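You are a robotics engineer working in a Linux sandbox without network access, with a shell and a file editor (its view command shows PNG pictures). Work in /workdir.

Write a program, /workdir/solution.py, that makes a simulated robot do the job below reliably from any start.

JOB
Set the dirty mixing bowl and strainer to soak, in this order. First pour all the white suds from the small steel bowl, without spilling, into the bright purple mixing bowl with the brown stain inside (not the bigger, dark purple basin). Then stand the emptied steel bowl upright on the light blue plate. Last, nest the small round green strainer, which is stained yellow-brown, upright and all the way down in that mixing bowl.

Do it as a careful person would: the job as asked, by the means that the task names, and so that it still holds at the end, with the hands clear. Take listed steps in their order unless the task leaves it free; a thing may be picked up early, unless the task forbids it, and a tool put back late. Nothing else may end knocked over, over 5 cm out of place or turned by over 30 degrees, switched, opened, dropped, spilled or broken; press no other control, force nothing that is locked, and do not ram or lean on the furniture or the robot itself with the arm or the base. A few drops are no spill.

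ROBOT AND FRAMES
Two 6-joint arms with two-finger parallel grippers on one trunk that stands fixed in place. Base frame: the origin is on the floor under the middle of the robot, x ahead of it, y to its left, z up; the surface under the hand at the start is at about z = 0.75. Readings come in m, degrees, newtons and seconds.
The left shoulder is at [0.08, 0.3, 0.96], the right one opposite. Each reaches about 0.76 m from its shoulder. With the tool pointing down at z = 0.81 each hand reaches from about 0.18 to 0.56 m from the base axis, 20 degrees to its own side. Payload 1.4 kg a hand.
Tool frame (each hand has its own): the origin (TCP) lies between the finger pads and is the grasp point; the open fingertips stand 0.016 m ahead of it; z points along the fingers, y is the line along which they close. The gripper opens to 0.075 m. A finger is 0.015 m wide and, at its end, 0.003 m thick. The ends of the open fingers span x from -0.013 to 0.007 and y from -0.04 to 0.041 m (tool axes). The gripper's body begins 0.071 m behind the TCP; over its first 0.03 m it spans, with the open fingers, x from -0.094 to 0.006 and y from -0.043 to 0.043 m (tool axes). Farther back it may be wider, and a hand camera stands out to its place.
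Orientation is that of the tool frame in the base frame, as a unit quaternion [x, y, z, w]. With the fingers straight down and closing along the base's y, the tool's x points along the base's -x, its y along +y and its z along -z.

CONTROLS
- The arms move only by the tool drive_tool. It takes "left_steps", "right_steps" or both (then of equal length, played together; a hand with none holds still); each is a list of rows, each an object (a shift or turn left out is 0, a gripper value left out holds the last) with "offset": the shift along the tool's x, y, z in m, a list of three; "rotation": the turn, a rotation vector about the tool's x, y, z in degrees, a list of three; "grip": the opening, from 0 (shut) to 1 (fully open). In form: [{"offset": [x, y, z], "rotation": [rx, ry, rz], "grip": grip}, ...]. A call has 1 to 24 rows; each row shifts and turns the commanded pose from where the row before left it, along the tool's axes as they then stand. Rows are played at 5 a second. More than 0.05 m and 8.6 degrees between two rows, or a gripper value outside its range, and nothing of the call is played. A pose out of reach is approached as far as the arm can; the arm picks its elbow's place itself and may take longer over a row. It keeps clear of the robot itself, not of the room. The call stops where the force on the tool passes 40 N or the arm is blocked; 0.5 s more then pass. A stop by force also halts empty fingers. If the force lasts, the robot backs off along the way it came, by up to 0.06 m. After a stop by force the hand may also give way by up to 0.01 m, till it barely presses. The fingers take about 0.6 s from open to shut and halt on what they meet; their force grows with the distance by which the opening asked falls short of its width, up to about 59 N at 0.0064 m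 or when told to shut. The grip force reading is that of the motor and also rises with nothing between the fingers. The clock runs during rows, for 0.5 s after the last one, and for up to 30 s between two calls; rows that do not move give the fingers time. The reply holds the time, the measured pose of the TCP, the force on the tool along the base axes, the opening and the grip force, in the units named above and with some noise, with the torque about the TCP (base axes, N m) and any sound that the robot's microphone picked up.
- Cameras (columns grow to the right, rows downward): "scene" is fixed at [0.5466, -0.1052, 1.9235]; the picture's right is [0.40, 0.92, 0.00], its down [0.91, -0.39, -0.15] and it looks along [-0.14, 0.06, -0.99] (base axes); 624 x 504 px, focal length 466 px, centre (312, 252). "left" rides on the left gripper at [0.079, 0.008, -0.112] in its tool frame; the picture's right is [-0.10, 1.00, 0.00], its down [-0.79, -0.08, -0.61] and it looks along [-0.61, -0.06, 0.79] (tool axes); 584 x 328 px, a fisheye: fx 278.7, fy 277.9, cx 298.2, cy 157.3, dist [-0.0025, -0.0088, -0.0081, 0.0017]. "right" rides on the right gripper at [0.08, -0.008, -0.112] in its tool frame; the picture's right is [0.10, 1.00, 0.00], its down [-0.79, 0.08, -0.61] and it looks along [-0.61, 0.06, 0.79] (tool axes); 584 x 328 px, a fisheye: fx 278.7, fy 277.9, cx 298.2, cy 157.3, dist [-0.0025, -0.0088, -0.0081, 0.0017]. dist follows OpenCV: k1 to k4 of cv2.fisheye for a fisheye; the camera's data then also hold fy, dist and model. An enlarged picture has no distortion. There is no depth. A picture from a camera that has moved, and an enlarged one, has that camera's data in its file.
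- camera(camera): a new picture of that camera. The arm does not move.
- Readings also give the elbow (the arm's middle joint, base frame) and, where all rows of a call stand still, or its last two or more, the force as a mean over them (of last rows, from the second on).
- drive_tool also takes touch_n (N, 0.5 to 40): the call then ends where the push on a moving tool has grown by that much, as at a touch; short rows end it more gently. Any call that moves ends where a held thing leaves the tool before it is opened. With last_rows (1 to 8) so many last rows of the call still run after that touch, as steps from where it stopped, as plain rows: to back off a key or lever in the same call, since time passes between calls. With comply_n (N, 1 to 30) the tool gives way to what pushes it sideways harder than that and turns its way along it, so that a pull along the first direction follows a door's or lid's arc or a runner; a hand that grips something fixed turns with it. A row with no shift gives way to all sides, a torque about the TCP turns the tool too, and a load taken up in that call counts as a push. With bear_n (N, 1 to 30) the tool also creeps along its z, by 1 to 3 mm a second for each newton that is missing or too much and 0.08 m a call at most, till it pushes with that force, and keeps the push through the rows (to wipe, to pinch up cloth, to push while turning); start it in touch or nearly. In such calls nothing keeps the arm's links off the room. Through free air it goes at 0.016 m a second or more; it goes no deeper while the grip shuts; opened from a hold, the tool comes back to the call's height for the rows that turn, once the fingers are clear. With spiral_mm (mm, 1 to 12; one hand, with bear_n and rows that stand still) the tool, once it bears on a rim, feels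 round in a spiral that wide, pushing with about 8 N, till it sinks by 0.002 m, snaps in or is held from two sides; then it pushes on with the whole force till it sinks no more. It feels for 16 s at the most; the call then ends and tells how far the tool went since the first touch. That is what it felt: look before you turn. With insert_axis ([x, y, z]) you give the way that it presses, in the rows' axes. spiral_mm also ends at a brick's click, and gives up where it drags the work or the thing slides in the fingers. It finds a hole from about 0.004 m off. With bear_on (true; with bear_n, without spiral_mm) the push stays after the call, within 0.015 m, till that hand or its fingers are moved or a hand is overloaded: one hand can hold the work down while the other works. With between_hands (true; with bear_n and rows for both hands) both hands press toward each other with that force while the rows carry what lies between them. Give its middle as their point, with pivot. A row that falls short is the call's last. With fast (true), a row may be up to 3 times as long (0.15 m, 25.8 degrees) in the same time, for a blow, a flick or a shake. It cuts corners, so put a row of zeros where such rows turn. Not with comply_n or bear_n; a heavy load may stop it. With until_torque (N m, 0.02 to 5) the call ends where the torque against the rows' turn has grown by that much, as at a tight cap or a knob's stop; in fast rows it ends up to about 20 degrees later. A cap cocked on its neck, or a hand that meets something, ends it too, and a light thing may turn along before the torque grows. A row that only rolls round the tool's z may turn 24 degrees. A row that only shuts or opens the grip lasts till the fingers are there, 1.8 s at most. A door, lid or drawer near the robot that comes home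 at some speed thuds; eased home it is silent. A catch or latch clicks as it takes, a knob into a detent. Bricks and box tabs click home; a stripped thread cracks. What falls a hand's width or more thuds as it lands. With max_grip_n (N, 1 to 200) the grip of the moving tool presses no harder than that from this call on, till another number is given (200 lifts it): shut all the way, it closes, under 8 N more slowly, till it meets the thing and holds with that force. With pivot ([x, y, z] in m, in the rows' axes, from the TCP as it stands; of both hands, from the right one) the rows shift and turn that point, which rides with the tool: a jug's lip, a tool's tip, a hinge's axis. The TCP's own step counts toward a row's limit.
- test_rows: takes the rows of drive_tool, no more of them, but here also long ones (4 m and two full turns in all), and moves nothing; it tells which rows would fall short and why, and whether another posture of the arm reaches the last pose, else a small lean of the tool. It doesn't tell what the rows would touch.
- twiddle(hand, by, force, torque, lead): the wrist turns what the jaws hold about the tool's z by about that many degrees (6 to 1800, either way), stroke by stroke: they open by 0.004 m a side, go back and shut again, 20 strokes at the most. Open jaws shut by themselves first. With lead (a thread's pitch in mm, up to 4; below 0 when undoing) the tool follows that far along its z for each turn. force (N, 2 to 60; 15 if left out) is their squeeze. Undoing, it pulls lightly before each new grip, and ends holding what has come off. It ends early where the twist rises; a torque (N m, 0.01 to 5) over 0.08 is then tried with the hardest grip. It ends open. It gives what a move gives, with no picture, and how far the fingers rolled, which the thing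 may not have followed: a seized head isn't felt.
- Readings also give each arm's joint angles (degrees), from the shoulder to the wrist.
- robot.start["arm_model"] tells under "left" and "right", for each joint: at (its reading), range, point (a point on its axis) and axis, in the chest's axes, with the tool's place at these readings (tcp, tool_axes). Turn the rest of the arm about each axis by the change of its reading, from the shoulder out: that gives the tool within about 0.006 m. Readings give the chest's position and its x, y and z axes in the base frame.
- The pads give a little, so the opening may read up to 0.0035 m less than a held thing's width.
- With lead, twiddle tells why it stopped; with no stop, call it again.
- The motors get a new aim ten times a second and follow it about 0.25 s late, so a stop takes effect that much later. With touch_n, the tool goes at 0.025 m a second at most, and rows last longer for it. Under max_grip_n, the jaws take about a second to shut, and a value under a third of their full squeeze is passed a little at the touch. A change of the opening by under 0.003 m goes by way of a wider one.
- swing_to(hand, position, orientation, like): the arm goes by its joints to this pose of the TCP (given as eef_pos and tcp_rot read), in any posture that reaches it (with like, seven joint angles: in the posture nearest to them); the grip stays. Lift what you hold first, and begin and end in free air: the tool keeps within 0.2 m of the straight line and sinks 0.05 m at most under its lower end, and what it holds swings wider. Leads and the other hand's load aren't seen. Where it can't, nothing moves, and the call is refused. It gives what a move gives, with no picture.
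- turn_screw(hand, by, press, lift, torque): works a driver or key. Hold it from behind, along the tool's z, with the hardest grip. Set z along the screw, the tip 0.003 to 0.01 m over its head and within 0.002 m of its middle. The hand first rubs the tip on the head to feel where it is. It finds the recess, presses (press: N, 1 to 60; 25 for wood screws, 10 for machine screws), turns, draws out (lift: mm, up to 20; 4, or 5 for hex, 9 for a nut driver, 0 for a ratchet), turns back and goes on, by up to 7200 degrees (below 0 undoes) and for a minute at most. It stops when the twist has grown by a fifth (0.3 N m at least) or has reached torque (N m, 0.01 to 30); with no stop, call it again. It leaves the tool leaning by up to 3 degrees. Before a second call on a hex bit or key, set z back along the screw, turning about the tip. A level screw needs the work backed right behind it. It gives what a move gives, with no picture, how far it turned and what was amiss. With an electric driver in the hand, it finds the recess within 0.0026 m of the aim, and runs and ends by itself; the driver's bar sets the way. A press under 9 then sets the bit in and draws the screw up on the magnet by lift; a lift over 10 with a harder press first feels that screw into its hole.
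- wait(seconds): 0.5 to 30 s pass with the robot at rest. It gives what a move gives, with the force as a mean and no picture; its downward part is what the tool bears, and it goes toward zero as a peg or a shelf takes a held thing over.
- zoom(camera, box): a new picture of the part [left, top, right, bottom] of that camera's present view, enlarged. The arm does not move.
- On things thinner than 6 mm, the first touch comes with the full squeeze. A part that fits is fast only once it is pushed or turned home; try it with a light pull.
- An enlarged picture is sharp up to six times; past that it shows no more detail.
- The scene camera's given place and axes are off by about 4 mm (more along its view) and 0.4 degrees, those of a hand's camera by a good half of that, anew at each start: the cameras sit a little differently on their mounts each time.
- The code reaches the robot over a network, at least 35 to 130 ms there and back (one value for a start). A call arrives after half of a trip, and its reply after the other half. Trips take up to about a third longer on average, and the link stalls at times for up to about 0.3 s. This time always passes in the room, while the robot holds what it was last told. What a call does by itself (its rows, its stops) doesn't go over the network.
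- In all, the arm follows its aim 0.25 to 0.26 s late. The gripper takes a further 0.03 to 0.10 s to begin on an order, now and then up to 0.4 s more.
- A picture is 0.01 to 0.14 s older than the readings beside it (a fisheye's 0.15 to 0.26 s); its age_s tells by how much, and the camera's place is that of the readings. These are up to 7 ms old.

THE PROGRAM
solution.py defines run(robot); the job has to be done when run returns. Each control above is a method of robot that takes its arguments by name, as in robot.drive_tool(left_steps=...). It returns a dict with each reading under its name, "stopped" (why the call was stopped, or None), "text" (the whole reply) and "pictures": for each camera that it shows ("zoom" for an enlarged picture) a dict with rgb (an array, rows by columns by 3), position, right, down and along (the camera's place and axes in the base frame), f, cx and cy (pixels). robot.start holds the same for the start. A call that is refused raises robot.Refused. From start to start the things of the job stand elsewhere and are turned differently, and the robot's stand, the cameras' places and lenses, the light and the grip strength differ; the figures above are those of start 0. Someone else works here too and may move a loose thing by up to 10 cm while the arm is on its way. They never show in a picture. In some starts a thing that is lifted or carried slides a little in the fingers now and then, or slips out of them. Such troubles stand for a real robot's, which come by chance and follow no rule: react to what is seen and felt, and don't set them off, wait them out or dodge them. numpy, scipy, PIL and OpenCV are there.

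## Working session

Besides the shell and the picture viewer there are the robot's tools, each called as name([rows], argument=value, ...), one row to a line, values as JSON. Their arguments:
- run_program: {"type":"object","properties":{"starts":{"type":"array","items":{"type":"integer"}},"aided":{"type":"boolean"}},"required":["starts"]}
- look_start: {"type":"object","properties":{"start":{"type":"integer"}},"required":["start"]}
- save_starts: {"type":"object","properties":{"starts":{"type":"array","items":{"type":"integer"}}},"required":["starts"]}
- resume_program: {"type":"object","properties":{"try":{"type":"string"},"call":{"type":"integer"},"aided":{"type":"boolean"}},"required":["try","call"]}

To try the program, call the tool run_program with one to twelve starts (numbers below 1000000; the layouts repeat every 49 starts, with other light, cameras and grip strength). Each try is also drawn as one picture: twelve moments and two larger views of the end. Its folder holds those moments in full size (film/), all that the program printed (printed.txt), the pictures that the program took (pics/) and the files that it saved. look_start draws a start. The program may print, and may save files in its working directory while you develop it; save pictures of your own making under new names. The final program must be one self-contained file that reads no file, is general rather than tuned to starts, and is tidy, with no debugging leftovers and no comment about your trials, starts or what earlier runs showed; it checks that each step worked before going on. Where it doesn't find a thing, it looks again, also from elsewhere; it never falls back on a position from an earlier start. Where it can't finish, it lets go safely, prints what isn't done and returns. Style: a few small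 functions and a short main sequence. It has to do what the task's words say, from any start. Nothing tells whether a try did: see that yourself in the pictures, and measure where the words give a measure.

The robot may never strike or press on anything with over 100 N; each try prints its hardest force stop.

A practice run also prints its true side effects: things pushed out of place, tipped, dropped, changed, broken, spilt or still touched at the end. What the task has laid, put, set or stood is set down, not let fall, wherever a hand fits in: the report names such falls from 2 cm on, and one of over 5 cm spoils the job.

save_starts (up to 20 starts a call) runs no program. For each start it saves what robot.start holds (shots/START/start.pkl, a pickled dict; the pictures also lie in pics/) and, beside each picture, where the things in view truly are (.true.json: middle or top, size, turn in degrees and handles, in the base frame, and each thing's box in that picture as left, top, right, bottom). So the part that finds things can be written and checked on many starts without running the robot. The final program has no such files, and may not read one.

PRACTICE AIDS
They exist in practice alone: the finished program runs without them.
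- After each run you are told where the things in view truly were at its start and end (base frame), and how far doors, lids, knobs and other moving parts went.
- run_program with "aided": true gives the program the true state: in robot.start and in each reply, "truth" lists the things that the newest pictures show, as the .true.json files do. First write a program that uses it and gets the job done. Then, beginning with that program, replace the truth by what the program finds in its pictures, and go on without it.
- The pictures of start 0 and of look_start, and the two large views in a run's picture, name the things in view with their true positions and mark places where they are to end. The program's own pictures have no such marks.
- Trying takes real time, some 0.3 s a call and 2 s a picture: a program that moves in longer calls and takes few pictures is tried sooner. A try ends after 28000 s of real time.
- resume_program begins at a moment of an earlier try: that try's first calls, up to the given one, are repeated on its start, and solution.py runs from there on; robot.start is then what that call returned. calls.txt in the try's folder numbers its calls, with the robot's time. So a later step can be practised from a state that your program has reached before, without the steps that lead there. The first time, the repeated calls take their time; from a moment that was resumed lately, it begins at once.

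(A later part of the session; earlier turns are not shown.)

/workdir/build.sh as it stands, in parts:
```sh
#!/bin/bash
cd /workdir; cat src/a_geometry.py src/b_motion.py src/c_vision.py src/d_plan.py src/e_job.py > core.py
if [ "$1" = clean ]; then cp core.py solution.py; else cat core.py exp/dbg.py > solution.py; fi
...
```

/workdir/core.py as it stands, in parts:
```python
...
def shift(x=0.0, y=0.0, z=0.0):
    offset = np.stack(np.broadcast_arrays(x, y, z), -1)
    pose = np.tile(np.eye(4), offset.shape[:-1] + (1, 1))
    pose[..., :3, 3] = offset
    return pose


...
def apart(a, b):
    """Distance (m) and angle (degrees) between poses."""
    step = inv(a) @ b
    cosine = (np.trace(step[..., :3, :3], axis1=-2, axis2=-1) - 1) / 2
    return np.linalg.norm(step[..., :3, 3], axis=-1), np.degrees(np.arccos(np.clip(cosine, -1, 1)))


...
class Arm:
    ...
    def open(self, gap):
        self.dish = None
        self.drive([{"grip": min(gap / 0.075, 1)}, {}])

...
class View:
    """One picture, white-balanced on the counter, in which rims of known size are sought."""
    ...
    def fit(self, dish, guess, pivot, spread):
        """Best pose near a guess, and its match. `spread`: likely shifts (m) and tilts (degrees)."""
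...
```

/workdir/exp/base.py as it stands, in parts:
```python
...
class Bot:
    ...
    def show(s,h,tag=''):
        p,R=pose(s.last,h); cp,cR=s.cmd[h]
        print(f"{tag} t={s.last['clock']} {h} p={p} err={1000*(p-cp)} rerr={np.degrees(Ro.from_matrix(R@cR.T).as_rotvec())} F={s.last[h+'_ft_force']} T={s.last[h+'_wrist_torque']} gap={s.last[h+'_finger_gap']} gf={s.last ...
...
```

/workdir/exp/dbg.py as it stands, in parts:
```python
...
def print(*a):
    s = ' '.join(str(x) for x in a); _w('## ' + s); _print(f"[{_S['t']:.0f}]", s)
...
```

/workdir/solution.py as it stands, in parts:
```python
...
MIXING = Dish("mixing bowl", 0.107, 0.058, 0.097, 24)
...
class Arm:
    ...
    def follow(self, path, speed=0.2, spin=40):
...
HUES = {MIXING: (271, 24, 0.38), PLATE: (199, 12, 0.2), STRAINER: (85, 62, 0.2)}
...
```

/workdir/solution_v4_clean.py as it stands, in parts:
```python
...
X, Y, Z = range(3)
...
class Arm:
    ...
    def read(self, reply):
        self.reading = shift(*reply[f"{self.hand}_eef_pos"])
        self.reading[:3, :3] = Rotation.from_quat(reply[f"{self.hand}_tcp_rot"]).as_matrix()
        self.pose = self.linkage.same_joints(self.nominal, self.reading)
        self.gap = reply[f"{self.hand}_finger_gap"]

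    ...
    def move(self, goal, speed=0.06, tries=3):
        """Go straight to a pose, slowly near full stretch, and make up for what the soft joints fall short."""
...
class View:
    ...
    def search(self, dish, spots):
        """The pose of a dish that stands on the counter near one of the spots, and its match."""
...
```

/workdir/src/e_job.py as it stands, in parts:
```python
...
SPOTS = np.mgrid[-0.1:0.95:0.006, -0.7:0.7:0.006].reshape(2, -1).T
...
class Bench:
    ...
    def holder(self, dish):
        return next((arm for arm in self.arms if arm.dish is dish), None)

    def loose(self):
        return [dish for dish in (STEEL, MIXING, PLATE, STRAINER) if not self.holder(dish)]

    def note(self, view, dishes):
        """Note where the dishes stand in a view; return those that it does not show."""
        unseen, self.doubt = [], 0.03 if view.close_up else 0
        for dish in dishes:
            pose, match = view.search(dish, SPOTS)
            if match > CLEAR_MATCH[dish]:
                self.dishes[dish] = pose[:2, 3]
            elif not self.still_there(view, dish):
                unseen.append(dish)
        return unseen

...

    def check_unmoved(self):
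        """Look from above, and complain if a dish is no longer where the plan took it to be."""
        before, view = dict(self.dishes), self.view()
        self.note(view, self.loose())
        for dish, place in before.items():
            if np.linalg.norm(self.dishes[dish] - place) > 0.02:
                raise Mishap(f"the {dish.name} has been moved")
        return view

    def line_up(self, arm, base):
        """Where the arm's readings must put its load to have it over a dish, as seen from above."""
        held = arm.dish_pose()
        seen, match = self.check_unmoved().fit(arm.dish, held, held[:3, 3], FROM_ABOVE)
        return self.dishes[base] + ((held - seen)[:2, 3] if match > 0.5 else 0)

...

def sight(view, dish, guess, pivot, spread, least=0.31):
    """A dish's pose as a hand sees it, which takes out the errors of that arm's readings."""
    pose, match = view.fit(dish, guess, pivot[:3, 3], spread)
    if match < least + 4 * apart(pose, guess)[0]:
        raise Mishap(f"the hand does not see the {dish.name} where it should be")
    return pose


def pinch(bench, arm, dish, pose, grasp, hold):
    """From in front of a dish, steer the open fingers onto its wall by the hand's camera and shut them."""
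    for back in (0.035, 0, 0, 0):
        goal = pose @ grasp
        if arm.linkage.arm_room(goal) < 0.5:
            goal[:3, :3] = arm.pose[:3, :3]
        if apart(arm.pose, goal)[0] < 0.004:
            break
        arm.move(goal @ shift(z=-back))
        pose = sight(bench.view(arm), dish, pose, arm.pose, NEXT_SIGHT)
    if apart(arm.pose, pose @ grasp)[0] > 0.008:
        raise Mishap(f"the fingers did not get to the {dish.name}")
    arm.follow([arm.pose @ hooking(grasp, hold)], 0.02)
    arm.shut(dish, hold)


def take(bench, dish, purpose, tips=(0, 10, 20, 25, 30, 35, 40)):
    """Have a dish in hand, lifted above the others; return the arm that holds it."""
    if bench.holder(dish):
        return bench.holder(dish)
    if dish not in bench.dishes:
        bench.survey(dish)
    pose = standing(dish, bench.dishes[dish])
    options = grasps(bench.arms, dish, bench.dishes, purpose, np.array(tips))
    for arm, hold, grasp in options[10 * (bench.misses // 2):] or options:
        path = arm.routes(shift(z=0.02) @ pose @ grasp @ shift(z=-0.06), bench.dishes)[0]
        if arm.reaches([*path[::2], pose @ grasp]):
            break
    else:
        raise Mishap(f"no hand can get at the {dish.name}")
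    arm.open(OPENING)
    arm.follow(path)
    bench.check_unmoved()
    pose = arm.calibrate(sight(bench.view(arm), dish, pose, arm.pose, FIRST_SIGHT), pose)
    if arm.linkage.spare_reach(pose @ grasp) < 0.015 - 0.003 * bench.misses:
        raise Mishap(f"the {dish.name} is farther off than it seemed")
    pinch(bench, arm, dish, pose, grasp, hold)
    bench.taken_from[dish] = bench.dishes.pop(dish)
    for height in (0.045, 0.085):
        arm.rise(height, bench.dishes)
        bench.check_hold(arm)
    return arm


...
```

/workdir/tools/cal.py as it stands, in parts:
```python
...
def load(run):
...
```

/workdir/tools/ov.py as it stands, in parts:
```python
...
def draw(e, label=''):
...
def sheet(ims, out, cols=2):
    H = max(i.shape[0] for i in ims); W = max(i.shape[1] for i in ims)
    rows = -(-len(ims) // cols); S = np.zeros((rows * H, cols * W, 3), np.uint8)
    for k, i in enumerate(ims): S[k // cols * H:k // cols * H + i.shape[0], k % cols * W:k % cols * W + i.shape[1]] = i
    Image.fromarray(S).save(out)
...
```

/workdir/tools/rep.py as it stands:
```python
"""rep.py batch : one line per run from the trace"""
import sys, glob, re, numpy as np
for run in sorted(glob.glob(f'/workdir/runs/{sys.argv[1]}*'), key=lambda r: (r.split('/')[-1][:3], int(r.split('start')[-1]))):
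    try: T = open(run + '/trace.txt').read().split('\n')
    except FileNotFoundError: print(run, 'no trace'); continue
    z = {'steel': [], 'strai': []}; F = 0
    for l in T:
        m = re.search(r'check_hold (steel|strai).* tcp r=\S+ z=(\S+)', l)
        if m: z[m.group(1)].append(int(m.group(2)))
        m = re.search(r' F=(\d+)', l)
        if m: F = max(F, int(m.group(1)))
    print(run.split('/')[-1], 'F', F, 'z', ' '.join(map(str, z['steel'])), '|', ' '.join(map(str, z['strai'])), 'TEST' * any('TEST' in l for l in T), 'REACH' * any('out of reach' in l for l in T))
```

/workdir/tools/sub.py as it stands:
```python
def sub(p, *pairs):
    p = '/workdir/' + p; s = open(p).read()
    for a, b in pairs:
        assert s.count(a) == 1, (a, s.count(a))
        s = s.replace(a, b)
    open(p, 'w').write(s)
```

```bash
cd /workdir && cat > tools/sights2.py <<'E'
"""match and shift of right sightings, and of wrong ones made by displacing the guess"""
import sys,glob,pickle,numpy as np
sys.path.insert(0,'/workdir')
import core as c
D={d.name:d for d in (c.STEEL,c.MIXING,c.PLATE,c.STRAINER)}
rng=np.random.default_rng(1); right=[]; wrong=[]
for run in sorted(glob.glob('/workdir/runs/0*')):
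    n=int(run.split('/')[-1][:3])
    if n<13 or n in (29,30): continue
    try: L=pickle.load(open(run+'/log.pkl','rb'))
    except Exception: continue
    for i,e in enumerate(L):
        for f in e['fits']:
            if not f['who'].endswith('sight'): continue
            right.append((f['dish'],round(float(f['spread'][0]),4),float(f['match']),float(c.apart(f['pose'],f['guess'])[0]),run.split('/')[-1],i))
            if f['dish'] in ('strainer','steel bowl') and f['spread'][0]<0.01 and f['match']>.4 and rng.random()<.6:
                v=c.View(e['pic'])
                for k in range(2):
                    a=rng.random()*6.283; r=rng.uniform(.02,.1); g=c.shift(r*np.cos(a),r*np.sin(a))@f['pose']
                    T,m=v.fit(D[f['dish']],g,f['pivot'],f['spread'])
                    wrong.append((f['dish'],r,float(m),float(c.apart(T,g)[0]),float(c.apart(T,f['pose'])[0])))
pickle.dump((right,wrong),open('/workdir/exp/sights2.pkl','wb'))
E
time python3 tools/sights2.py; python3 - <<'E'
import pickle,numpy as np,cv2
right,wrong=pickle.load(open('/workdir/exp/sights2.pkl','rb'))
ims=[]
for dish in ['strainer','steel bowl','plate','mixing bowl']:
    im=np.full((450,600,3),255,np.uint8)
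    P=lambda m,d:(int(d*10000),int(440-m*480))
    for m in np.arange(0,.9,.1): cv2.line(im,P(m,0),P(m,.06),(220,220,220)); cv2.putText(im,f'{m:.1f}',P(m,.056),0,.4,(0,0,0))
    for d in np.arange(0,.06,.01): cv2.line(im,P(0,d),P(.9,d),(220,220,220))
    for w in wrong:
        if w[0]==dish: cv2.circle(im,P(w[2],w[3]),2,(0,0,255) if w[4]>.012 else (0,180,0),-1)
    for r in right:
        if r[0]==dish: cv2.circle(im,P(r[2],r[3]),2,(255,0,0) if r[1]>.0045 and (dish in('plate','mixing bowl')) or r[1]>.01 else (0,0,0),-1)
    l=.31 if dish in('strainer','steel bowl') else .07
    cv2.line(im,P(l,0),P(l+.24,.06),(200,0,200)); cv2.putText(im,dish,(250,20),0,.6,(0,0,0)); ims.append(im)
cv2.imwrite('/workdir/view/sc.png',np.vstack([np.hstack(ims[:2]),np.hstack(ims[2:])]))
E
```

```text
real	1m45.755s
user	1m40.293s
sys	0m4.792s
```

View /workdir/view/sc.png

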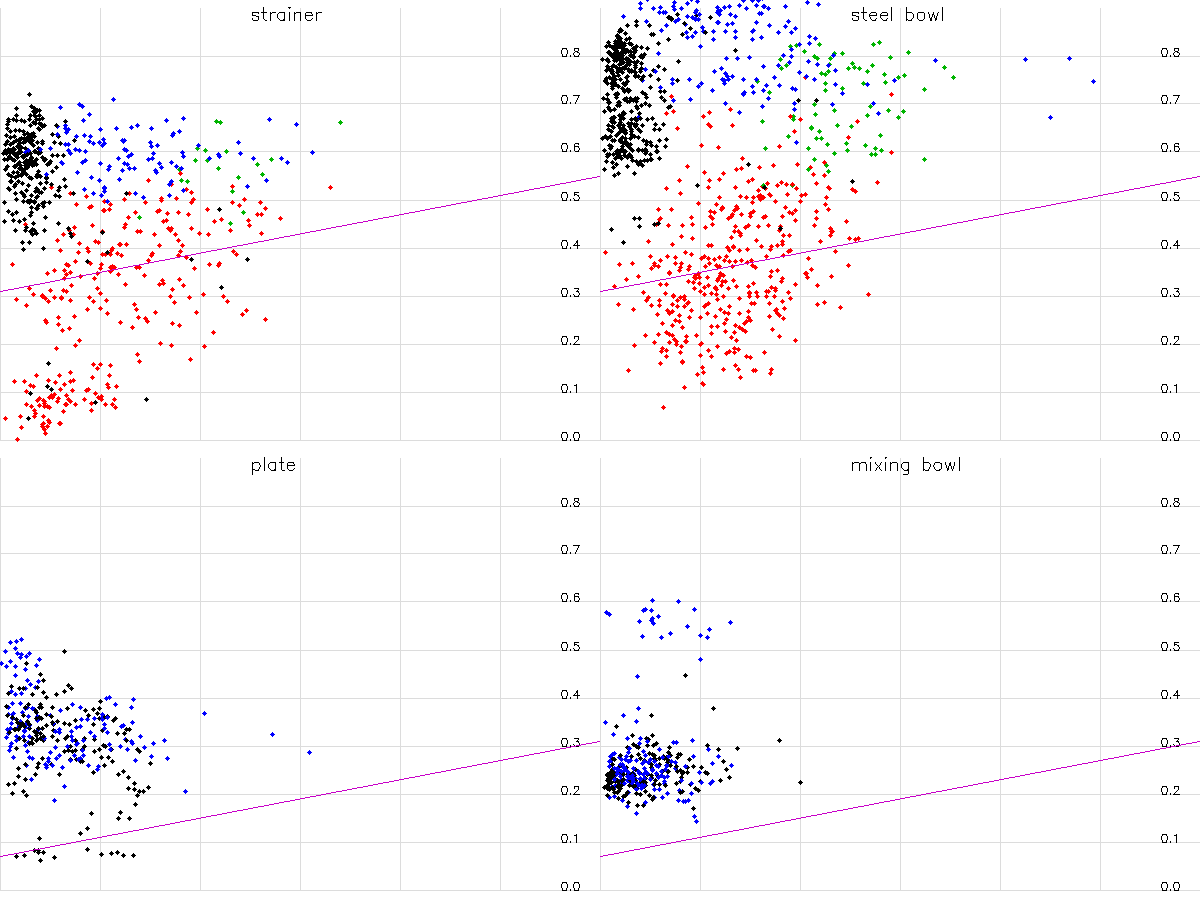

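```bash
cd /workdir && python3 - <<'E'
import pickle,numpy as np,glob,re
right,wrong=pickle.load(open('/workdir/exp/sights2.pkl','rb'))
print([(r[4],r[5],r[1],round(r[2],2),round(r[3]*1000)) for r in right if r[0]=='plate' and r[2]<.19])
print([(r[4],r[5],r[1],round(r[2],2),round(r[3]*1000)) for r in right if r[0]=='steel bowl' and r[2]<.55])
# when were things moved by someone else?
for run in sorted(glob.glob('runs/*')):
    try: T=open(run+'/trace.txt').read().split('\n')
    except: continue
    pos={}
    for l in T:
        for n,v in re.findall(r'(steel|mix|plate|str)=(\[.*?\])',l):
            v=np.array(eval(v))
            if n in pos and abs(v[2]-pos[n][2])<.002 and np.linalg.norm(v-pos[n])>.02 and v[2]<.8:
                p=re.search(r' p=\[(.*?)\]',l)
                d=np.linalg.norm(np.array(p.group(1).split(),float)-pos[n]) if p else -1
                print(run[5:],n,l.split()[2],round(np.linalg.norm(v-pos[n]),3),'tcp dist',round(d,3))
            pos[n]=v
E
```

```text
[('014_start37', 19, 0.003, 0.16, 9), ('014_start37', 19, 0.005, 0.19, 5), ('015_start30', 28, 0.003, 0.07, 5), ('015_start30', 31, 0.003, 0.07, 13), ('015_start30', 34, 0.003, 0.08, 12), ('015_start30', 37, 0.003, 0.08, 11), ('015_start30', 40, 0.003, 0.07, 10), ('015_start30', 43, 0.003, 0.07, 12), ('015_start30', 46, 0.003, 0.08, 9), ('015_start37', 17, 0.003, 0.15, 12), ('015_start37', 18, 0.003, 0.08, 4), ('015_start37', 22, 0.003, 0.16, 12), ('015_start37', 23, 0.003, 0.08, 3), ('015_start37', 27, 0.003, 0.13, 9), ('015_start37', 28, 0.003, 0.08, 4), ('015_start37', 32, 0.003, 0.15, 13), ('015_start37', 33, 0.003, 0.07, 2), ('015_start37', 37, 0.003, 0.18, 14), ('015_start37', 38, 0.003, 0.07, 2), ('015_start37', 42, 0.003, 0.12, 8), ('015_start37', 43, 0.003, 0.06, 4), ('015_start37',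 47, 0.003, 0.08, 4), ('015_start48', 20, 0.003, 0.11, 4)]
[('014_start30', 5, 0.005, 0.45, 5), ('014_start30', 6, 0.005, 0.44, 1), ('015_start2', 5, 0.005, 0.46, 3), ('015_start30', 5, 0.005, 0.46, 4), ('015_start30', 6, 0.005, 0.41, 2), ('015_start30', 11, 0.005, 0.45, 6), ('015_start30', 12, 0.005, 0.44, 4), ('031_start6', 27, 0.005, 0.53, 10), ('031_start6', 28, 0.005, 0.53, 16), ('031_start6', 33, 0.005, 0.54, 25), ('031_start6', 35, 0.005, 0.44, 18)]
008_start16 str nest_strainer/take 0.059 tcp dist 0.156
008_start16 str back_off/open 0.035 tcp dist 0.125
009_start11 str nest_strainer/take 0.066 tcp dist 0.159
009_start2 steel stand_on_plate/set_down/open 0.031 tcp dist 0.074
009_start2 plate stand_on_plate/set_down/open 0.028 tcp dist 0.084
009_start2 steel stand_on_plate/set_down 0.023 tcp dist 0.045
009_start3 str nest_strainer/take 0.06 tcp dist 0.165
009_start3 str back_off/open 0.028 tcp dist 0.135
013_start2 str back_off 0.025 tcp dist 0.129
014_start37 mix nest_strainer/set_down/rise 0.021 tcp dist 0.108
016_start2 str back_off/open 0.026 tcp dist 0.135
021_start61 str nest_strainer/take/pinch/move 0.023 tcp dist 0.074
022_start61 str nest_strainer/take/pinch/shut 0.051 tcp dist 0.076
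031_start6 steel stand_on_plate/take/pinch/move 0.039 tcp dist 0.039
031_start6 mix stand_on_plate/take/pinch/move 0.021 tcp dist 0.041
031_start6 mix stand_on_plate/take/pinch/move 0.022 tcp dist 0.045
031_start6 mix back_off/rise 0.028 tcp dist 0.172
031_start6 steel rests_on/survey/park/travel 0.023 tcp dist 0.582
```

```bash
cd /workdir && python3 - <<'E'
import pickle,numpy as np,glob,re
N={'steel bowl':'steel','mixing bowl':'mix','plate':'plate','strainer':'str'}; Z={'steel':.773,'mix':.799,'plate':.765,'str':.792}
k=0
for run in sorted(glob.glob('runs/*')):
    try: T=open(run+'/trace.txt').read().split('\n')
    except: continue
    pos={}; k+=1; done=set()
    for l in T:
        m=re.search(r'search (steel bowl|mixing bowl|plate|strainer) (\S+) \[(.*)\]',l)
        if m and float(m.group(2))>.5 and N[m.group(1)] not in pos: pos[N[m.group(1)]]=np.r_[np.array(m.group(3).split(),float),Z[N[m.group(1)]]]
        for n,v in re.findall(r'(steel|mix|plate|str)=(\[.*?\])',l):
            v=np.array(eval(v))
            if n in pos and n not in done and abs(v[2]-Z[n])<.002 and np.linalg.norm(v-pos[n])>.028:
                p=re.search(r' p=\[(.*?)\]',l)
                d=np.linalg.norm(np.array(p.group(1).split(),float)-pos[n]) if p else -1
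                print(run[5:],n,l.split()[2],(v-pos[n])[:2].round(3),'tcp dist',round(d,3)); done.add(n)
            if abs(v[2]-Z[n])>.01: done.add(n)
print(k)
E
```

```text
008_start16 str nest_strainer/take [-0.042  0.046] tcp dist 0.159
009_start11 str nest_strainer/take [ 0.01  -0.062] tcp dist 0.164
009_start3 str nest_strainer/take [-0.034  0.051] tcp dist 0.166
012_start41 str nest_strainer/take [0.054 0.011] tcp dist 0.158
013_start18 str nest_strainer/take [0.008 0.05 ] tcp dist 0.161
013_start2 str nest_strainer/take/pinch/move [-0.026  0.044] tcp dist 0.12
013_start20 str nest_strainer/take/pinch/move [-0.038  0.053] tcp dist 0.123
014_start31 str nest_strainer/take/pinch/move [-0.011  0.085] tcp dist 0.124
014_start35 str nest_strainer/take [-0.059 -0.012] tcp dist 0.16
015_start42 str nest_strainer/take [-0.021  0.059] tcp dist 0.165
015_start44 str nest_strainer/take [-0.055  0.015] tcp dist 0.15
015_start48 str nest_strainer/take/pinch/move [-0.018  0.09 ] tcp dist 0.129
016_start0 str nest_strainer/take/pinch/move [-0.019  0.068] tcp dist 0.117
016_start2 str nest_strainer/take [-0.02   0.039] tcp dist 0.162
016_start41 str nest_strainer/take/pinch/move [ 0.004 -0.093] tcp dist 0.133
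021_start61 str nest_strainer/take/pinch/move [ 0.041 -0.017] tcp dist 0.056
022_start61 str nest_strainer/take/pinch/shut [ 0.043 -0.026] tcp dist 0.079
028_start155 str nest_strainer/take [-0.017  0.069] tcp dist 0.175
029_start4 mix nest_strainer/take/pinch/move [-0.018  0.025] tcp dist 0.194
029_start41 str nest_strainer/take/pinch/move [-0.04  -0.072] tcp dist 0.133
030_start21 str nest_strainer/take/pinch/move [0.008 0.063] tcp dist 0.116
031_start10 str nest_strainer/take [-0.011  0.074] tcp dist 0.16
031_start11 str nest_strainer/take [0.049 0.003] tcp dist 0.158
031_start2 str nest_strainer/take [-0.041  0.042] tcp dist 0.163
031_start6 mix stand_on_plate/take/pinch/move [-0.026 -0.011] tcp dist 0.053
133
```

```bash
cd /workdir && python3 - <<'E'
import sys; sys.path.insert(0,'tools')
from sub import sub
sub('src/e_job.py',
("spread, least=0.31):", "spread, least=0.24):"),
("""        arm.move(goal @ shift(z=-back))
        pose = sight(""", """        arm.move(goal @ shift(z=-back))
        if back and not bench.holder(dish):
            bench.check_unmoved()
        pose = sight("""),
)
E
./build.sh
```

```text
854 core.py
```

run_program(starts=[1059,1051,1044,1060,1069,1073,21,41,1077,70,119,168])

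```text
start 1059: the program ran to its end; ended at 173 s after 131 calls; force stops 0; side effects: none; picture: runs/036_start1059/film.png
truly, at the start (base frame, m): sauce bowl middle [0.467, -0.192, 0.773], turned 127.0 degrees; mixing bowl middle [0.464, 0.039, 0.799], turned 98.0 degrees; deep plate middle [0.533, 0.315, 0.765], turned -178.0 degrees; deep strainer middle [0.772, 0.026, 0.792], turned -98.0 degrees; purple bowl top [0.464, 0.039, 0.754], turned 98.0 degrees; rinsing basin middle [0.475, 0.705, 0.803], turned -90.0 degrees
truly, at the end (base frame, m): sauce bowl middle [0.536, 0.324, 0.777], turned 172.0 degrees; mixing bowl middle [0.458, 0.039, 0.799], turned 98.0 degrees; deep plate middle [0.533, 0.315, 0.765], turned -178.0 degrees; deep strainer middle [0.458, 0.039, 0.796], turned -126.0 degrees; purple bowl top [0.458, 0.039, 0.754], turned 98.0 degrees
[173] Done.

start 1051: the program ran to its end; ended at 175 s after 133 calls; force stops 0; side effects: none; picture: runs/036_start1051/film.png
truly, at the start (base frame, m): sauce bowl middle [0.51, -0.32, 0.773], turned 164.0 degrees; mixing bowl middle [0.45, -0.086, 0.799], turned -89.0 degrees; deep plate middle [0.431, 0.262, 0.765], turned 82.0 degrees; deep strainer middle [0.728, -0.086, 0.792], turned -17.0 degrees; purple bowl top [0.45, -0.086, 0.754], turned -89.0 degrees; rinsing basin middle [0.425, 0.605, 0.803], turned -90.0 degrees
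truly, at the end (base frame, m): sauce bowl middle [0.437, 0.266, 0.777], turned 168.0 degrees; mixing bowl middle [0.449, -0.086, 0.799], turned -89.0 degrees; deep plate middle [0.431, 0.262, 0.765], turned 82.0 degrees; deep strainer middle [0.449, -0.086, 0.797], turned -11.0 degrees; purple bowl top [0.449, -0.086, 0.754], turned -89.0 degrees; rinsing basin middle [0.425, 0.605, 0.803], turned -90.0 degrees
[175] Done.

start 1044: the program ran to its end; ended at 167 s after 125 calls; force stops 0; side effects: none; picture: runs/036_start1044/film.png
truly, at the start (base frame, m): sauce bowl middle [0.423, -0.308, 0.773], turned -24.0 degrees; mixing bowl middle [0.502, -0.055, 0.799], turned 77.0 degrees; deep plate middle [0.489, 0.384, 0.765], turned -152.0 degrees; deep strainer middle [0.731, 0.099, 0.792], turned -90.0 degrees; purple bowl top [0.502, -0.055, 0.754], turned 77.0 degrees; rinsing basin middle [0.425, 0.705, 0.803], turned -90.0 degrees
truly, at the end (base frame, m): sauce bowl middle [0.492, 0.383, 0.777], turned 30.0 degrees; mixing bowl middle [0.499, -0.056, 0.799], turned 76.0 degrees; deep plate middle [0.489, 0.384, 0.765], turned -152.0 degrees; deep strainer middle [0.499, -0.056, 0.796], turned -129.0 degrees; purple bowl top [0.499, -0.056, 0.754], turned 76.0 degrees
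[167] Done.

start 1060: the program ran to its end; ended at 169 s after 128 calls; force stops 0; side effects: none; picture: runs/036_start1060/film.png
truly, at the start (base frame, m): sauce bowl middle [0.418, -0.262, 0.773], turned 21.0 degrees; mixing bowl middle [0.454, 0.001, 0.799], turned 86.0 degrees; deep plate middle [0.437, 0.296, 0.765], turned 78.0 degrees; deep strainer middle [0.716, 0.025, 0.792], turned 59.0 degrees; purple bowl top [0.454, 0.001, 0.754], turned 86.0 degrees; rinsing basin middle [0.425, 0.655, 0.803], turned -90.0 degrees
truly, at the end (base frame, m): sauce bowl middle [0.441, 0.303, 0.777], turned 35.0 degrees; mixing bowl middle [0.454, 0.001, 0.799], turned 86.0 degrees; deep plate middle [0.437, 0.296, 0.765], turned 78.0 degrees; deep strainer middle [0.453, 0.001, 0.796], turned 19.0 degrees; purple bowl top [0.454, 0.001, 0.754], turned 86.0 degrees
[169] Done.

start 1069: the program ran to its end; ended at 167 s after 127 calls; force stops 0; side effects: none; picture: runs/036_start1069/film.png
truly, at the start (base frame, m): sauce bowl middle [0.362, -0.299, 0.773], turned 108.0 degrees; mixing bowl middle [0.48, -0.06, 0.799], turned -90.0 degrees; deep plate middle [0.43, 0.266, 0.765], turned 109.0 degrees; deep strainer middle [0.68, 0.03, 0.792], turned -90.0 degrees; purple bowl top [0.48, -0.06, 0.754], turned -90.0 degrees; rinsing basin middle [0.425, 0.605, 0.803], turned -90.0 degrees
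truly, at the end (base frame, m): sauce bowl middle [0.428, 0.266, 0.777], turned 27.0 degrees; mixing bowl middle [0.479, -0.054, 0.799], turned -89.0 degrees; deep plate middle [0.43, 0.266, 0.765], turned 109.0 degrees; deep strainer middle [0.479, -0.054, 0.797], turned -124.0 degrees; purple bowl top [0.479, -0.054, 0.754], turned -89.0 degrees; rinsing basin middle [0.425, 0.605, 0.803], turned -90.0 degrees
[167] Done.

start 1073: the program ran to its end; ended at 170 s after 132 calls; force stops 0; side effects: none; picture: runs/036_start1073/film.png
truly, at the start (base frame, m): sauce bowl middle [0.393, -0.194, 0.773], turned -18.0 degrees; mixing bowl middle [0.427, 0.028, 0.799], turned -160.0 degrees; deep plate middle [0.433, 0.322, 0.765], turned -106.0 degrees; deep strainer middle [0.745, 0.035, 0.792], turned 86.0 degrees; purple bowl top [0.427, 0.028, 0.754], turned -160.0 degrees; rinsing basin middle [0.475, 0.705, 0.803], turned -90.0 degrees
truly, at the end (base frame, m): sauce bowl middle [0.433, 0.329, 0.777], turned -84.0 degrees; mixing bowl middle [0.426, 0.025, 0.799], turned -159.0 degrees; deep plate middle [0.433, 0.322, 0.765], turned -106.0 degrees; deep strainer middle [0.426, 0.026, 0.797], turned 35.0 degrees; purple bowl top [0.426, 0.025, 0.754], turned -159.0 degrees
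[170] Done.

start 21: the program ran to its end; ended at 169 s after 131 calls; force stops 0; side effects: none; picture: runs/036_start21/film.png
truly, at the start (base frame, m): sauce bowl middle [0.378, -0.295, 0.773], turned -46.0 degrees; mixing bowl middle [0.453, -0.035, 0.799], turned 96.0 degrees; deep plate middle [0.5, 0.25, 0.765], turned -90.0 degrees; deep strainer middle [0.68, 0.08, 0.792], turned -90.0 degrees; purple bowl top [0.453, -0.035, 0.754], turned 96.0 degrees; rinsing basin middle [0.425, 0.655, 0.803], turned -90.0 degrees
truly, at the end (base frame, m): sauce bowl middle [0.5, 0.248, 0.777], turned -118.0 degrees; mixing bowl middle [0.451, -0.03, 0.799], turned 94.0 degrees; deep plate middle [0.5, 0.25, 0.765], turned -90.0 degrees; deep strainer middle [0.45, -0.03, 0.796], turned -151.0 degrees; purple bowl top [0.451, -0.03, 0.754], turned 94.0 degrees
[169] Done.

start 41: the program ran to its end; ended at 165 s after 125 calls; force stops 0; side effects: none; picture: runs/036_start41/film.png
truly, at the start (base frame, m): sauce bowl middle [0.135, -0.476, 0.774], turned -122.0 degrees; mixing bowl middle [0.292, -0.292, 0.799], turned 144.0 degrees; deep plate middle [0.522, -0.088, 0.765], turned -33.0 degrees; deep strainer middle [0.573, -0.389, 0.792], turned -135.0 degrees; purple bowl top [0.292, -0.292, 0.754], turned 144.0 degrees
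truly, at the end (base frame, m): sauce bowl middle [0.518, -0.088, 0.777], turned 174.0 degrees; mixing bowl middle [0.291, -0.29, 0.799], turned 143.0 degrees; deep plate middle [0.522, -0.088, 0.765], turned -33.0 degrees; deep strainer middle [0.29, -0.291, 0.796], turned -36.0 degrees; purple bowl top [0.291, -0.29, 0.754], turned 143.0 degrees
[101] Mishap: the strainer has been moved
[165] Done.

start 1077: the program ran to its end; ended at 190 s after 144 calls; force stops 0; side effects: none; picture: runs/036_start1077/film.png
truly, at the start (base frame, m): sauce bowl middle [0.513, -0.236, 0.773], turned 61.0 degrees; mixing bowl middle [0.433, 0.034, 0.799], turned 163.0 degrees; deep plate middle [0.492, 0.363, 0.765], turned 81.0 degrees; deep strainer middle [0.699, 0.12, 0.792], turned 0.0 degrees; purple bowl top [0.433, 0.034, 0.754], turned 163.0 degrees; rinsing basin middle [0.425, 0.705, 0.803], turned -90.0 degrees
truly, at the end (base frame, m): sauce bowl middle [0.493, 0.367, 0.777], turned 98.0 degrees; mixing bowl middle [0.432, 0.036, 0.799], turned 164.0 degrees; deep plate middle [0.492, 0.363, 0.765], turned 81.0 degrees; deep strainer middle [0.432, 0.035, 0.796], turned -62.0 degrees; purple bowl top [0.432, 0.036, 0.754], turned 164.0 degrees; rinsing basin middle [0.425, 0.705, 0.803], turned -90.0 degrees
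[124] Mishap: the strainer has been moved
[190] Done.

start 70: the program ran to its end; ended at 177 s after 128 calls; force stops 0; side effects: none; picture: runs/036_start70/film.png
truly, at the start (base frame, m): sauce bowl middle [0.378, -0.295, 0.773], turned -46.0 degrees; mixing bowl middle [0.453, -0.035, 0.799], turned 96.0 degrees; deep plate middle [0.5, 0.25, 0.765], turned -90.0 degrees; deep strainer middle [0.68, 0.08, 0.792], turned -90.0 degrees; purple bowl top [0.453, -0.035, 0.754], turned 96.0 degrees; rinsing basin middle [0.425, 0.655, 0.803], turned -90.0 degrees
truly, at the end (base frame, m): sauce bowl middle [0.504, 0.243, 0.777], turned -102.0 degrees; mixing bowl middle [0.45, -0.033, 0.799], turned 97.0 degrees; deep plate middle [0.5, 0.25, 0.765], turned -90.0 degrees; deep strainer middle [0.45, -0.033, 0.796], turned -148.0 degrees; purple bowl top [0.45, -0.033, 0.754], turned 97.0 degrees
[177] Done.

start 119: the program ran to its end; ended at 167 s after 130 calls; force stops 0; side effects: none; picture: runs/036_start119/film.png
truly, at the start (base frame, m): sauce bowl middle [0.378, -0.295, 0.773], turned -46.0 degrees; mixing bowl middle [0.453, -0.035, 0.799], turned 96.0 degrees; deep plate middle [0.5, 0.25, 0.765], turned -90.0 degrees; deep strainer middle [0.68, 0.08, 0.792], turned -90.0 degrees; purple bowl top [0.453, -0.035, 0.754], turned 96.0 degrees; rinsing basin middle [0.425, 0.655, 0.803], turned -90.0 degrees
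truly, at the end (base frame, m): sauce bowl middle [0.501, 0.243, 0.777], turned -100.0 degrees; mixing bowl middle [0.451, -0.032, 0.799], turned 96.0 degrees; deep plate middle [0.5, 0.25, 0.765], turned -90.0 degrees; deep strainer middle [0.451, -0.031, 0.797], turned -140.0 degrees; purple bowl top [0.451, -0.032, 0.754], turned 96.0 degrees
[167] Done.

start 168: the program ran to its end; ended at 165 s after 129 calls; force stops 0; side effects: none; picture: runs/036_start168/film.png
truly, at the start (base frame, m): sauce bowl middle [0.378, -0.295, 0.773], turned -46.0 degrees; mixing bowl middle [0.453, -0.035, 0.799], turned 96.0 degrees; deep plate middle [0.5, 0.25, 0.765], turned -90.0 degrees; deep strainer middle [0.68, 0.08, 0.792], turned -90.0 degrees; purple bowl top [0.453, -0.035, 0.754], turned 96.0 degrees; rinsing basin middle [0.425, 0.655, 0.803], turned -90.0 degrees
truly, at the end (base frame, m): sauce bowl middle [0.501, 0.245, 0.777], turned -103.0 degrees; mixing bowl middle [0.452, -0.035, 0.799], turned 96.0 degrees; deep plate middle [0.5, 0.25, 0.765], turned -90.0 degrees; deep strainer middle [0.452, -0.035, 0.796], turned -150.0 degrees; purple bowl top [0.452, -0.035, 0.754], turned 96.0 degrees
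[165] Done.
```

```bash
cd /workdir && for r in runs/036_*; do echo -n "$(basename $r) "; grep -E "pinch/check_unmoved" $r/trace.txt | awk '{printf "%s:%s ", substr($4,1,3), ($5=="bowl"?$6:$5)}'; grep -B1 "Mishap" $r/trace.txt | head -1 | cut -c1-110; echo; done; python3 tools/rep.py 036
```

```text
036_start1044 ste:0.55 mix:0.95 pla:0.70 str:0.92 ste:0.93 mix:0.92 pla:0.69 str:0.73 
036_start1051 ste:0.47 mix:0.97 pla:0.74 str:0.91 ste:0.93 mix:0.91 pla:0.75 str:0.72 
036_start1059 ste:0.67 mix:0.97 pla:0.75 str:0.95 ste:0.82 mix:0.97 pla:0.74 str:0.91 
036_start1060 ste:0.53 mix:0.99 pla:0.76 str:0.94 ste:0.88 mix:0.65 pla:0.76 str:0.86 
036_start1069 ste:0.67 mix:0.84 pla:0.69 str:0.97 ste:0.41 mix:0.83 pla:0.46 str:0.86 
036_start1073 ste:0.58 mix:0.97 pla:0.79 str:0.95 ste:0.40 mix:0.97 pla:0.50 str:0.89 
036_start1077 ste:0.67 mix:0.98 pla:0.73 str:0.94 ste:0.49 mix:0.93 pla:0.37 str:0.92 ste:0.43 mix:0.98 pla:0.35 str:0.91  91  124.0     nest_strainer/take/pinch/check_unmoved/search strainer 0.92 [0.72  0.202]

036_start119 ste:0.69 mix:0.99 pla:0.77 str:0.89 ste:0.46 mix:0.94 pla:0.35 str:0.73 
036_start168 ste:0.57 mix:0.91 pla:0.75 str:0.94 ste:0.39 mix:0.87 pla:0.49 str:0.75 
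036_start21 ste:0.73 mix:0.96 pla:0.80 str:0.96 ste:0.38 mix:0.93 pla:0.47 str:0.68 
036_start41 ste:0.44 mix:0.97 pla:0.76 str:0.89 ste:0.89 mix:0.60 pla:0.75 str:0.86 ste:0.88 mix:0.54 pla:0.74 str:0.67  74  101.3     nest_strainer/take/pinch/check_unmoved/search strainer 0.86 [ 0.643 -0.328]

036_start70 ste:0.71 mix:1.00 pla:0.82 str:0.90 ste:0.34 mix:0.96 pla:0.50 str:0.71 
036_start21 F 9 z -12 -12 -11 -11 -11 -11 -15 -15 -14 -14 -12 | -5 -6 4 4 4 4 4  
036_start41 F 7 z -14 -13 -13 -13 -11 -13 -14 -13 -14 | -3 -4 -5 -5 -4 -3 -3  
036_start70 F 9 z -11 -10 -11 -8 -6 -8 -17 -17 -18 -19 -19 | -6 -5 -3 -6 -5 -5 -5  
036_start119 F 14 z -10 -9 -10 -10 -7 -10 -16 -17 -15 -17 -17 | -5 -4 -3 -4 1 1 2  
036_start168 F 12 z -8 -7 -8 -8 -5 -7 -13 -13 -12 -13 -13 | -7 -7 -3 -3 -4 -4 -3  
036_start1044 F 11 z -13 -13 -11 -12 -7 -8 -17 -16 -15 -15 -15 | -8 -6 -7 -7 -6 -6 -6  
036_start1051 F 11 z -14 -15 -14 -15 -13 -15 -12 -8 -8 -9 -8 | -7 -8 -8 -8 -8 -7 -8  
036_start1059 F 8 z -2 -2 0 -1 4 1 -11 -8 -8 -8 -9 | 1 2 4 1 1 2 1  
036_start1060 F 16 z -13 -13 -12 -12 -10 -10 -11 -12 -11 -11 -10 | -7 -8 -9 -9 -8 -8 -9  
036_start1069 F 8 z -10 -8 -8 -9 -8 -9 -16 -16 -16 -15 -16 | -7 -7 -7 -7 -6 -6 -6  
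036_start1073 F 13 z -14 -14 -11 -10 -8 -10 -12 -10 -9 -8 -7 | -9 -9 -6 -7 -7 -7 -8  
036_start1077 F 12 z -11 -7 -6 -8 -5 -6 -12 -11 -9 -10 -10 | -8 -8 -6 -7 -7 -7 -6  
```

```bash
cd /workdir && python3 - <<'E'
import glob,pickle,numpy as np,re
N={'steel bowl':'sauce bowl','mixing bowl':'mixing bowl','plate':'deep plate','strainer':'deep strainer'}
bad={k:[] for k in N}
for run in sorted(glob.glob('runs/0*')):
    n=int(run[5:8])
    if n<14 or n in (21,29,30,31): continue
    try: L=pickle.load(open(run+'/log.pkl','rb'))
    except Exception: continue
    last={}
    for e in L:
        for f in e['fits']:
            if 'search' not in f['who'] or e['pic'].get('model')=='fisheye': continue
            d=f['dish']; p=f['pose'][:2,3]
            if 'check_unmoved' in f['who'] and d in last:
                off=np.linalg.norm(p-last[d])
                if off>.012: bad[d].append((round(float(f['match']),2),round(off,3),run[5:],f['who'].split('/')[-3]))
            elif f['match']>.6: last[d]=p
for d in bad: print(d,len(bad[d]),sorted(bad[d])[::-1][:22 if d=='strainer' else 12])
E
```

```text
steel bowl 44 [(0.67, np.float64(0.627), '022_start65', 'take'), (0.57, np.float64(0.018), '016_start15', 'take'), (0.57, np.float64(0.013), '036_start168', 'pinch'), (0.53, np.float64(0.018), '036_start1060', 'pinch'), (0.48, np.float64(0.132), '022_start86', 'take'), (0.47, np.float64(0.905), '016_start0', 'take'), (0.47, np.float64(0.014), '036_start1051', 'pinch'), (0.46, np.float64(0.504), '036_start1077', 'take'), (0.46, np.float64(0.472), '015_start48', 'take'), (0.46, np.float64(0.448), '036_start119', 'pinch'), (0.46, np.float64(0.329), '014_start39', 'take'), (0.46, np.float64(0.033), '028_start127', 'take')]
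mixing bowl 3 [(0.18, np.float64(0.682), '036_start41', 'line_up'), (0.18, np.float64(0.681), '022_start41', 'line_up'), (0.18, np.float64(0.681), '016_start41', 'line_up')]
plate 0 []
strainer 7 [(0.95, np.float64(0.072), '028_start155', 'take'), (0.92, np.float64(0.082), '036_start1077', 'pinch'), (0.86, np.float64(0.088), '036_start41', 'pinch'), (0.83, np.float64(0.053), '015_start44', 'take'), (0.79, np.float64(0.032), '016_start2', 'take'), (0.66, np.float64(0.056), '014_start35', 'take'), (0.57, np.float64(0.06), '015_start42', 'take')]
```

```bash
cd /workdir && grep -nE "search steel|##" runs/022_start65/trace.txt | cut -c1-130; python3 - <<'E'
import glob,pickle,numpy as np,sys
sys.path.insert(0,'tools'); import ov
ims=[]
for run,m0 in (('022_start65',.67),('022_start86',.48),('036_start1060',.53),('036_start119',.46)):
    L=pickle.load(open(f'runs/{run}/log.pkl','rb'))
    for e in L:
        fs=[f for f in e['fits'] if f['dish']=='steel bowl' and 'check_unmoved' in f['who'] and round(float(f['match']),2)==m0]
        if fs: ims.append(ov.draw(dict(e,fits=fs),run)); break
ov.sheet(ims,'view/fp.png',2)
E
```

```text
1:  0    0.0     search steel bowl 0.72 [0.437 0.027]
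9:  9   12.1     pour_suds/survey/search steel bowl 0.72 [0.437 0.025]
15: 13   18.9     pour_suds/take/check_unmoved/search steel bowl 0.74 [0.437 0.027]
53: 44   65.1 ## white 1.0 stain 0.0
77: 64   91.4     rests_on/survey/search steel bowl 0.48 [0.057 0.52 ]
83: 69   98.3     rests_on/survey/search steel bowl 0.38 [0.007 0.327]
89: 74  105.1     rests_on/survey/search steel bowl 0.43 [0.068 0.527]
94: 77  109.8     rests_on/survey/search steel bowl 0.73 [0.057 0.526]
97: 82  118.7     rests_on/survey/search steel bowl 0.49 [0.057 0.52 ]
103: 86  124.7     nest_strainer/take/check_unmoved/search steel bowl 0.67 [0.053 0.519]
123:105  143.7     nest_strainer/set_down/line_up/check_unmoved/search steel bowl 0.34 [ 0.555 -0.08 ]
144:122  165.2     rests_on/survey/search steel bowl 0.50 [0.057 0.52 ]
148:122  165.2 ## Done.
```

View /workdir/view/fp.png

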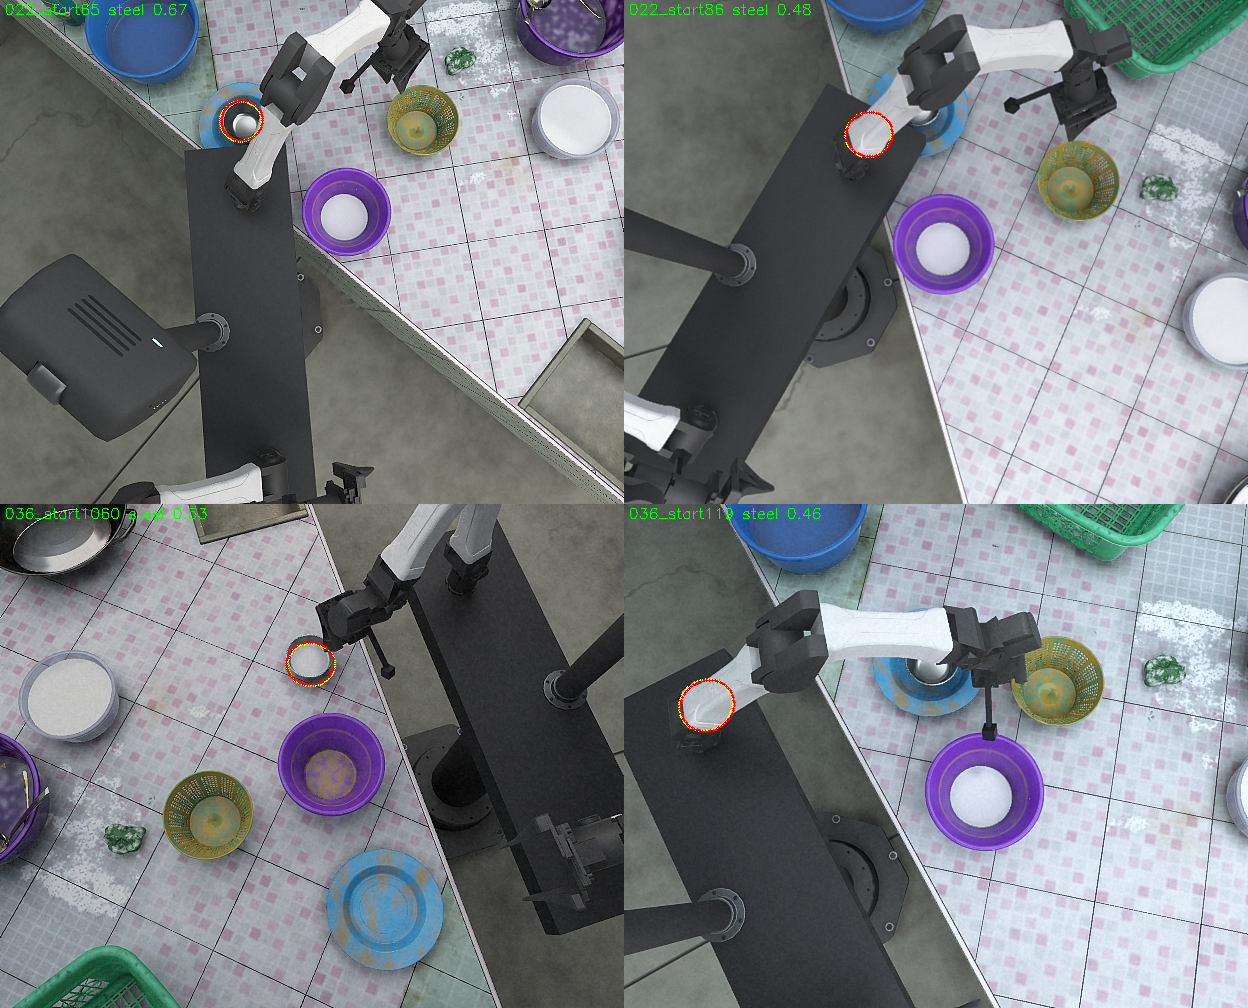

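```bash
cd /workdir && python3 - <<'E'
import sys; sys.path.insert(0,'tools')
from sub import sub
sub('src/e_job.py',
('''    def note(self, view, dishes):
        """Note where the dishes stand in a view; return those that it does not show."""''',
 '''    def note(self, view, dishes, within=np.inf):
        """Note where the dishes stand in a view, within a distance of their last places; return the unseen."""'''),
("""            pose, match = view.search(dish, SPOTS)
""", """            near = np.linalg.norm(SPOTS - self.dishes.get(dish, 0), axis=1) < within
            pose, match = view.search(dish, SPOTS[near])
"""),
('''    def check_unmoved(self):
        """Look from above, and complain if a dish is no longer where the plan took it to be."""
        before, view = dict(self.dishes), self.view()
        self.note(view, self.loose())
        for dish, place in before.items():
            if np.linalg.norm(self.dishes[dish] - place) > 0.02:''',
'''    def check_unmoved(self, goal):
        """Look from above, and complain if the goal or a coloured dish is not where the plan took it to be."""
        before, view = dict(self.dishes), self.view()
        self.note(view, [dish for dish in before if dish is goal or dish in HUES], 0.12)
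        for dish, place in before.items():
            if np.linalg.norm(self.dishes[dish] - place) > 0.028:'''),
("self.check_unmoved().fit(", "self.check_unmoved(base).fit("),
("""        if back and not bench.holder(dish):
            bench.check_unmoved()""", """        if back and not bench.holder(dish):
            bench.check_unmoved(dish)"""),
("""    arm.follow(path)
    bench.check_unmoved()""", """    arm.follow(path)
    bench.check_unmoved(dish)"""),
("""    bench.check_unmoved()
    arm.follow(path[:11]""", """    bench.check_unmoved(MIXING)
    arm.follow(path[:11]"""),
)
E
./build.sh clean; grep -n "check_unmoved\|SPOTS" solution.py; awk 'length>120' solution.py; python3 - <<'E'
import numpy as np,glob,pickle,re
# do the known places always lie inside the searched area?
P=[]
for t in glob.glob('/workdir/runs/0[23]*/trace.txt'):
    for m in re.finditer(r'search (?:steel bowl|mixing bowl|plate|strainer) (\S+) \[(.*)\]',open(t).read()):
        if float(m.group(1))>.6: P.append(np.array(m.group(2).split(),float))
print(np.min(P,0),np.max(P,0))
E
```

```text
855 core.py
511:SPOTS = np.mgrid[-0.1:0.95:0.006, -0.7:0.7:0.006].reshape(2, -1).T
545:            near = np.linalg.norm(SPOTS - self.dishes.get(dish, 0), axis=1) < within
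546:            pose, match = view.search(dish, SPOTS[near])
594:    def check_unmoved(self, goal):
606:        seen, match = self.check_unmoved(base).fit(arm.dish, held, held[:3, 3], FROM_ABOVE)
639:            bench.check_unmoved(dish)
663:    bench.check_unmoved(dish)
772:    bench.check_unmoved(MIXING)
[ 0.045 -0.485] [0.829 0.526]
```

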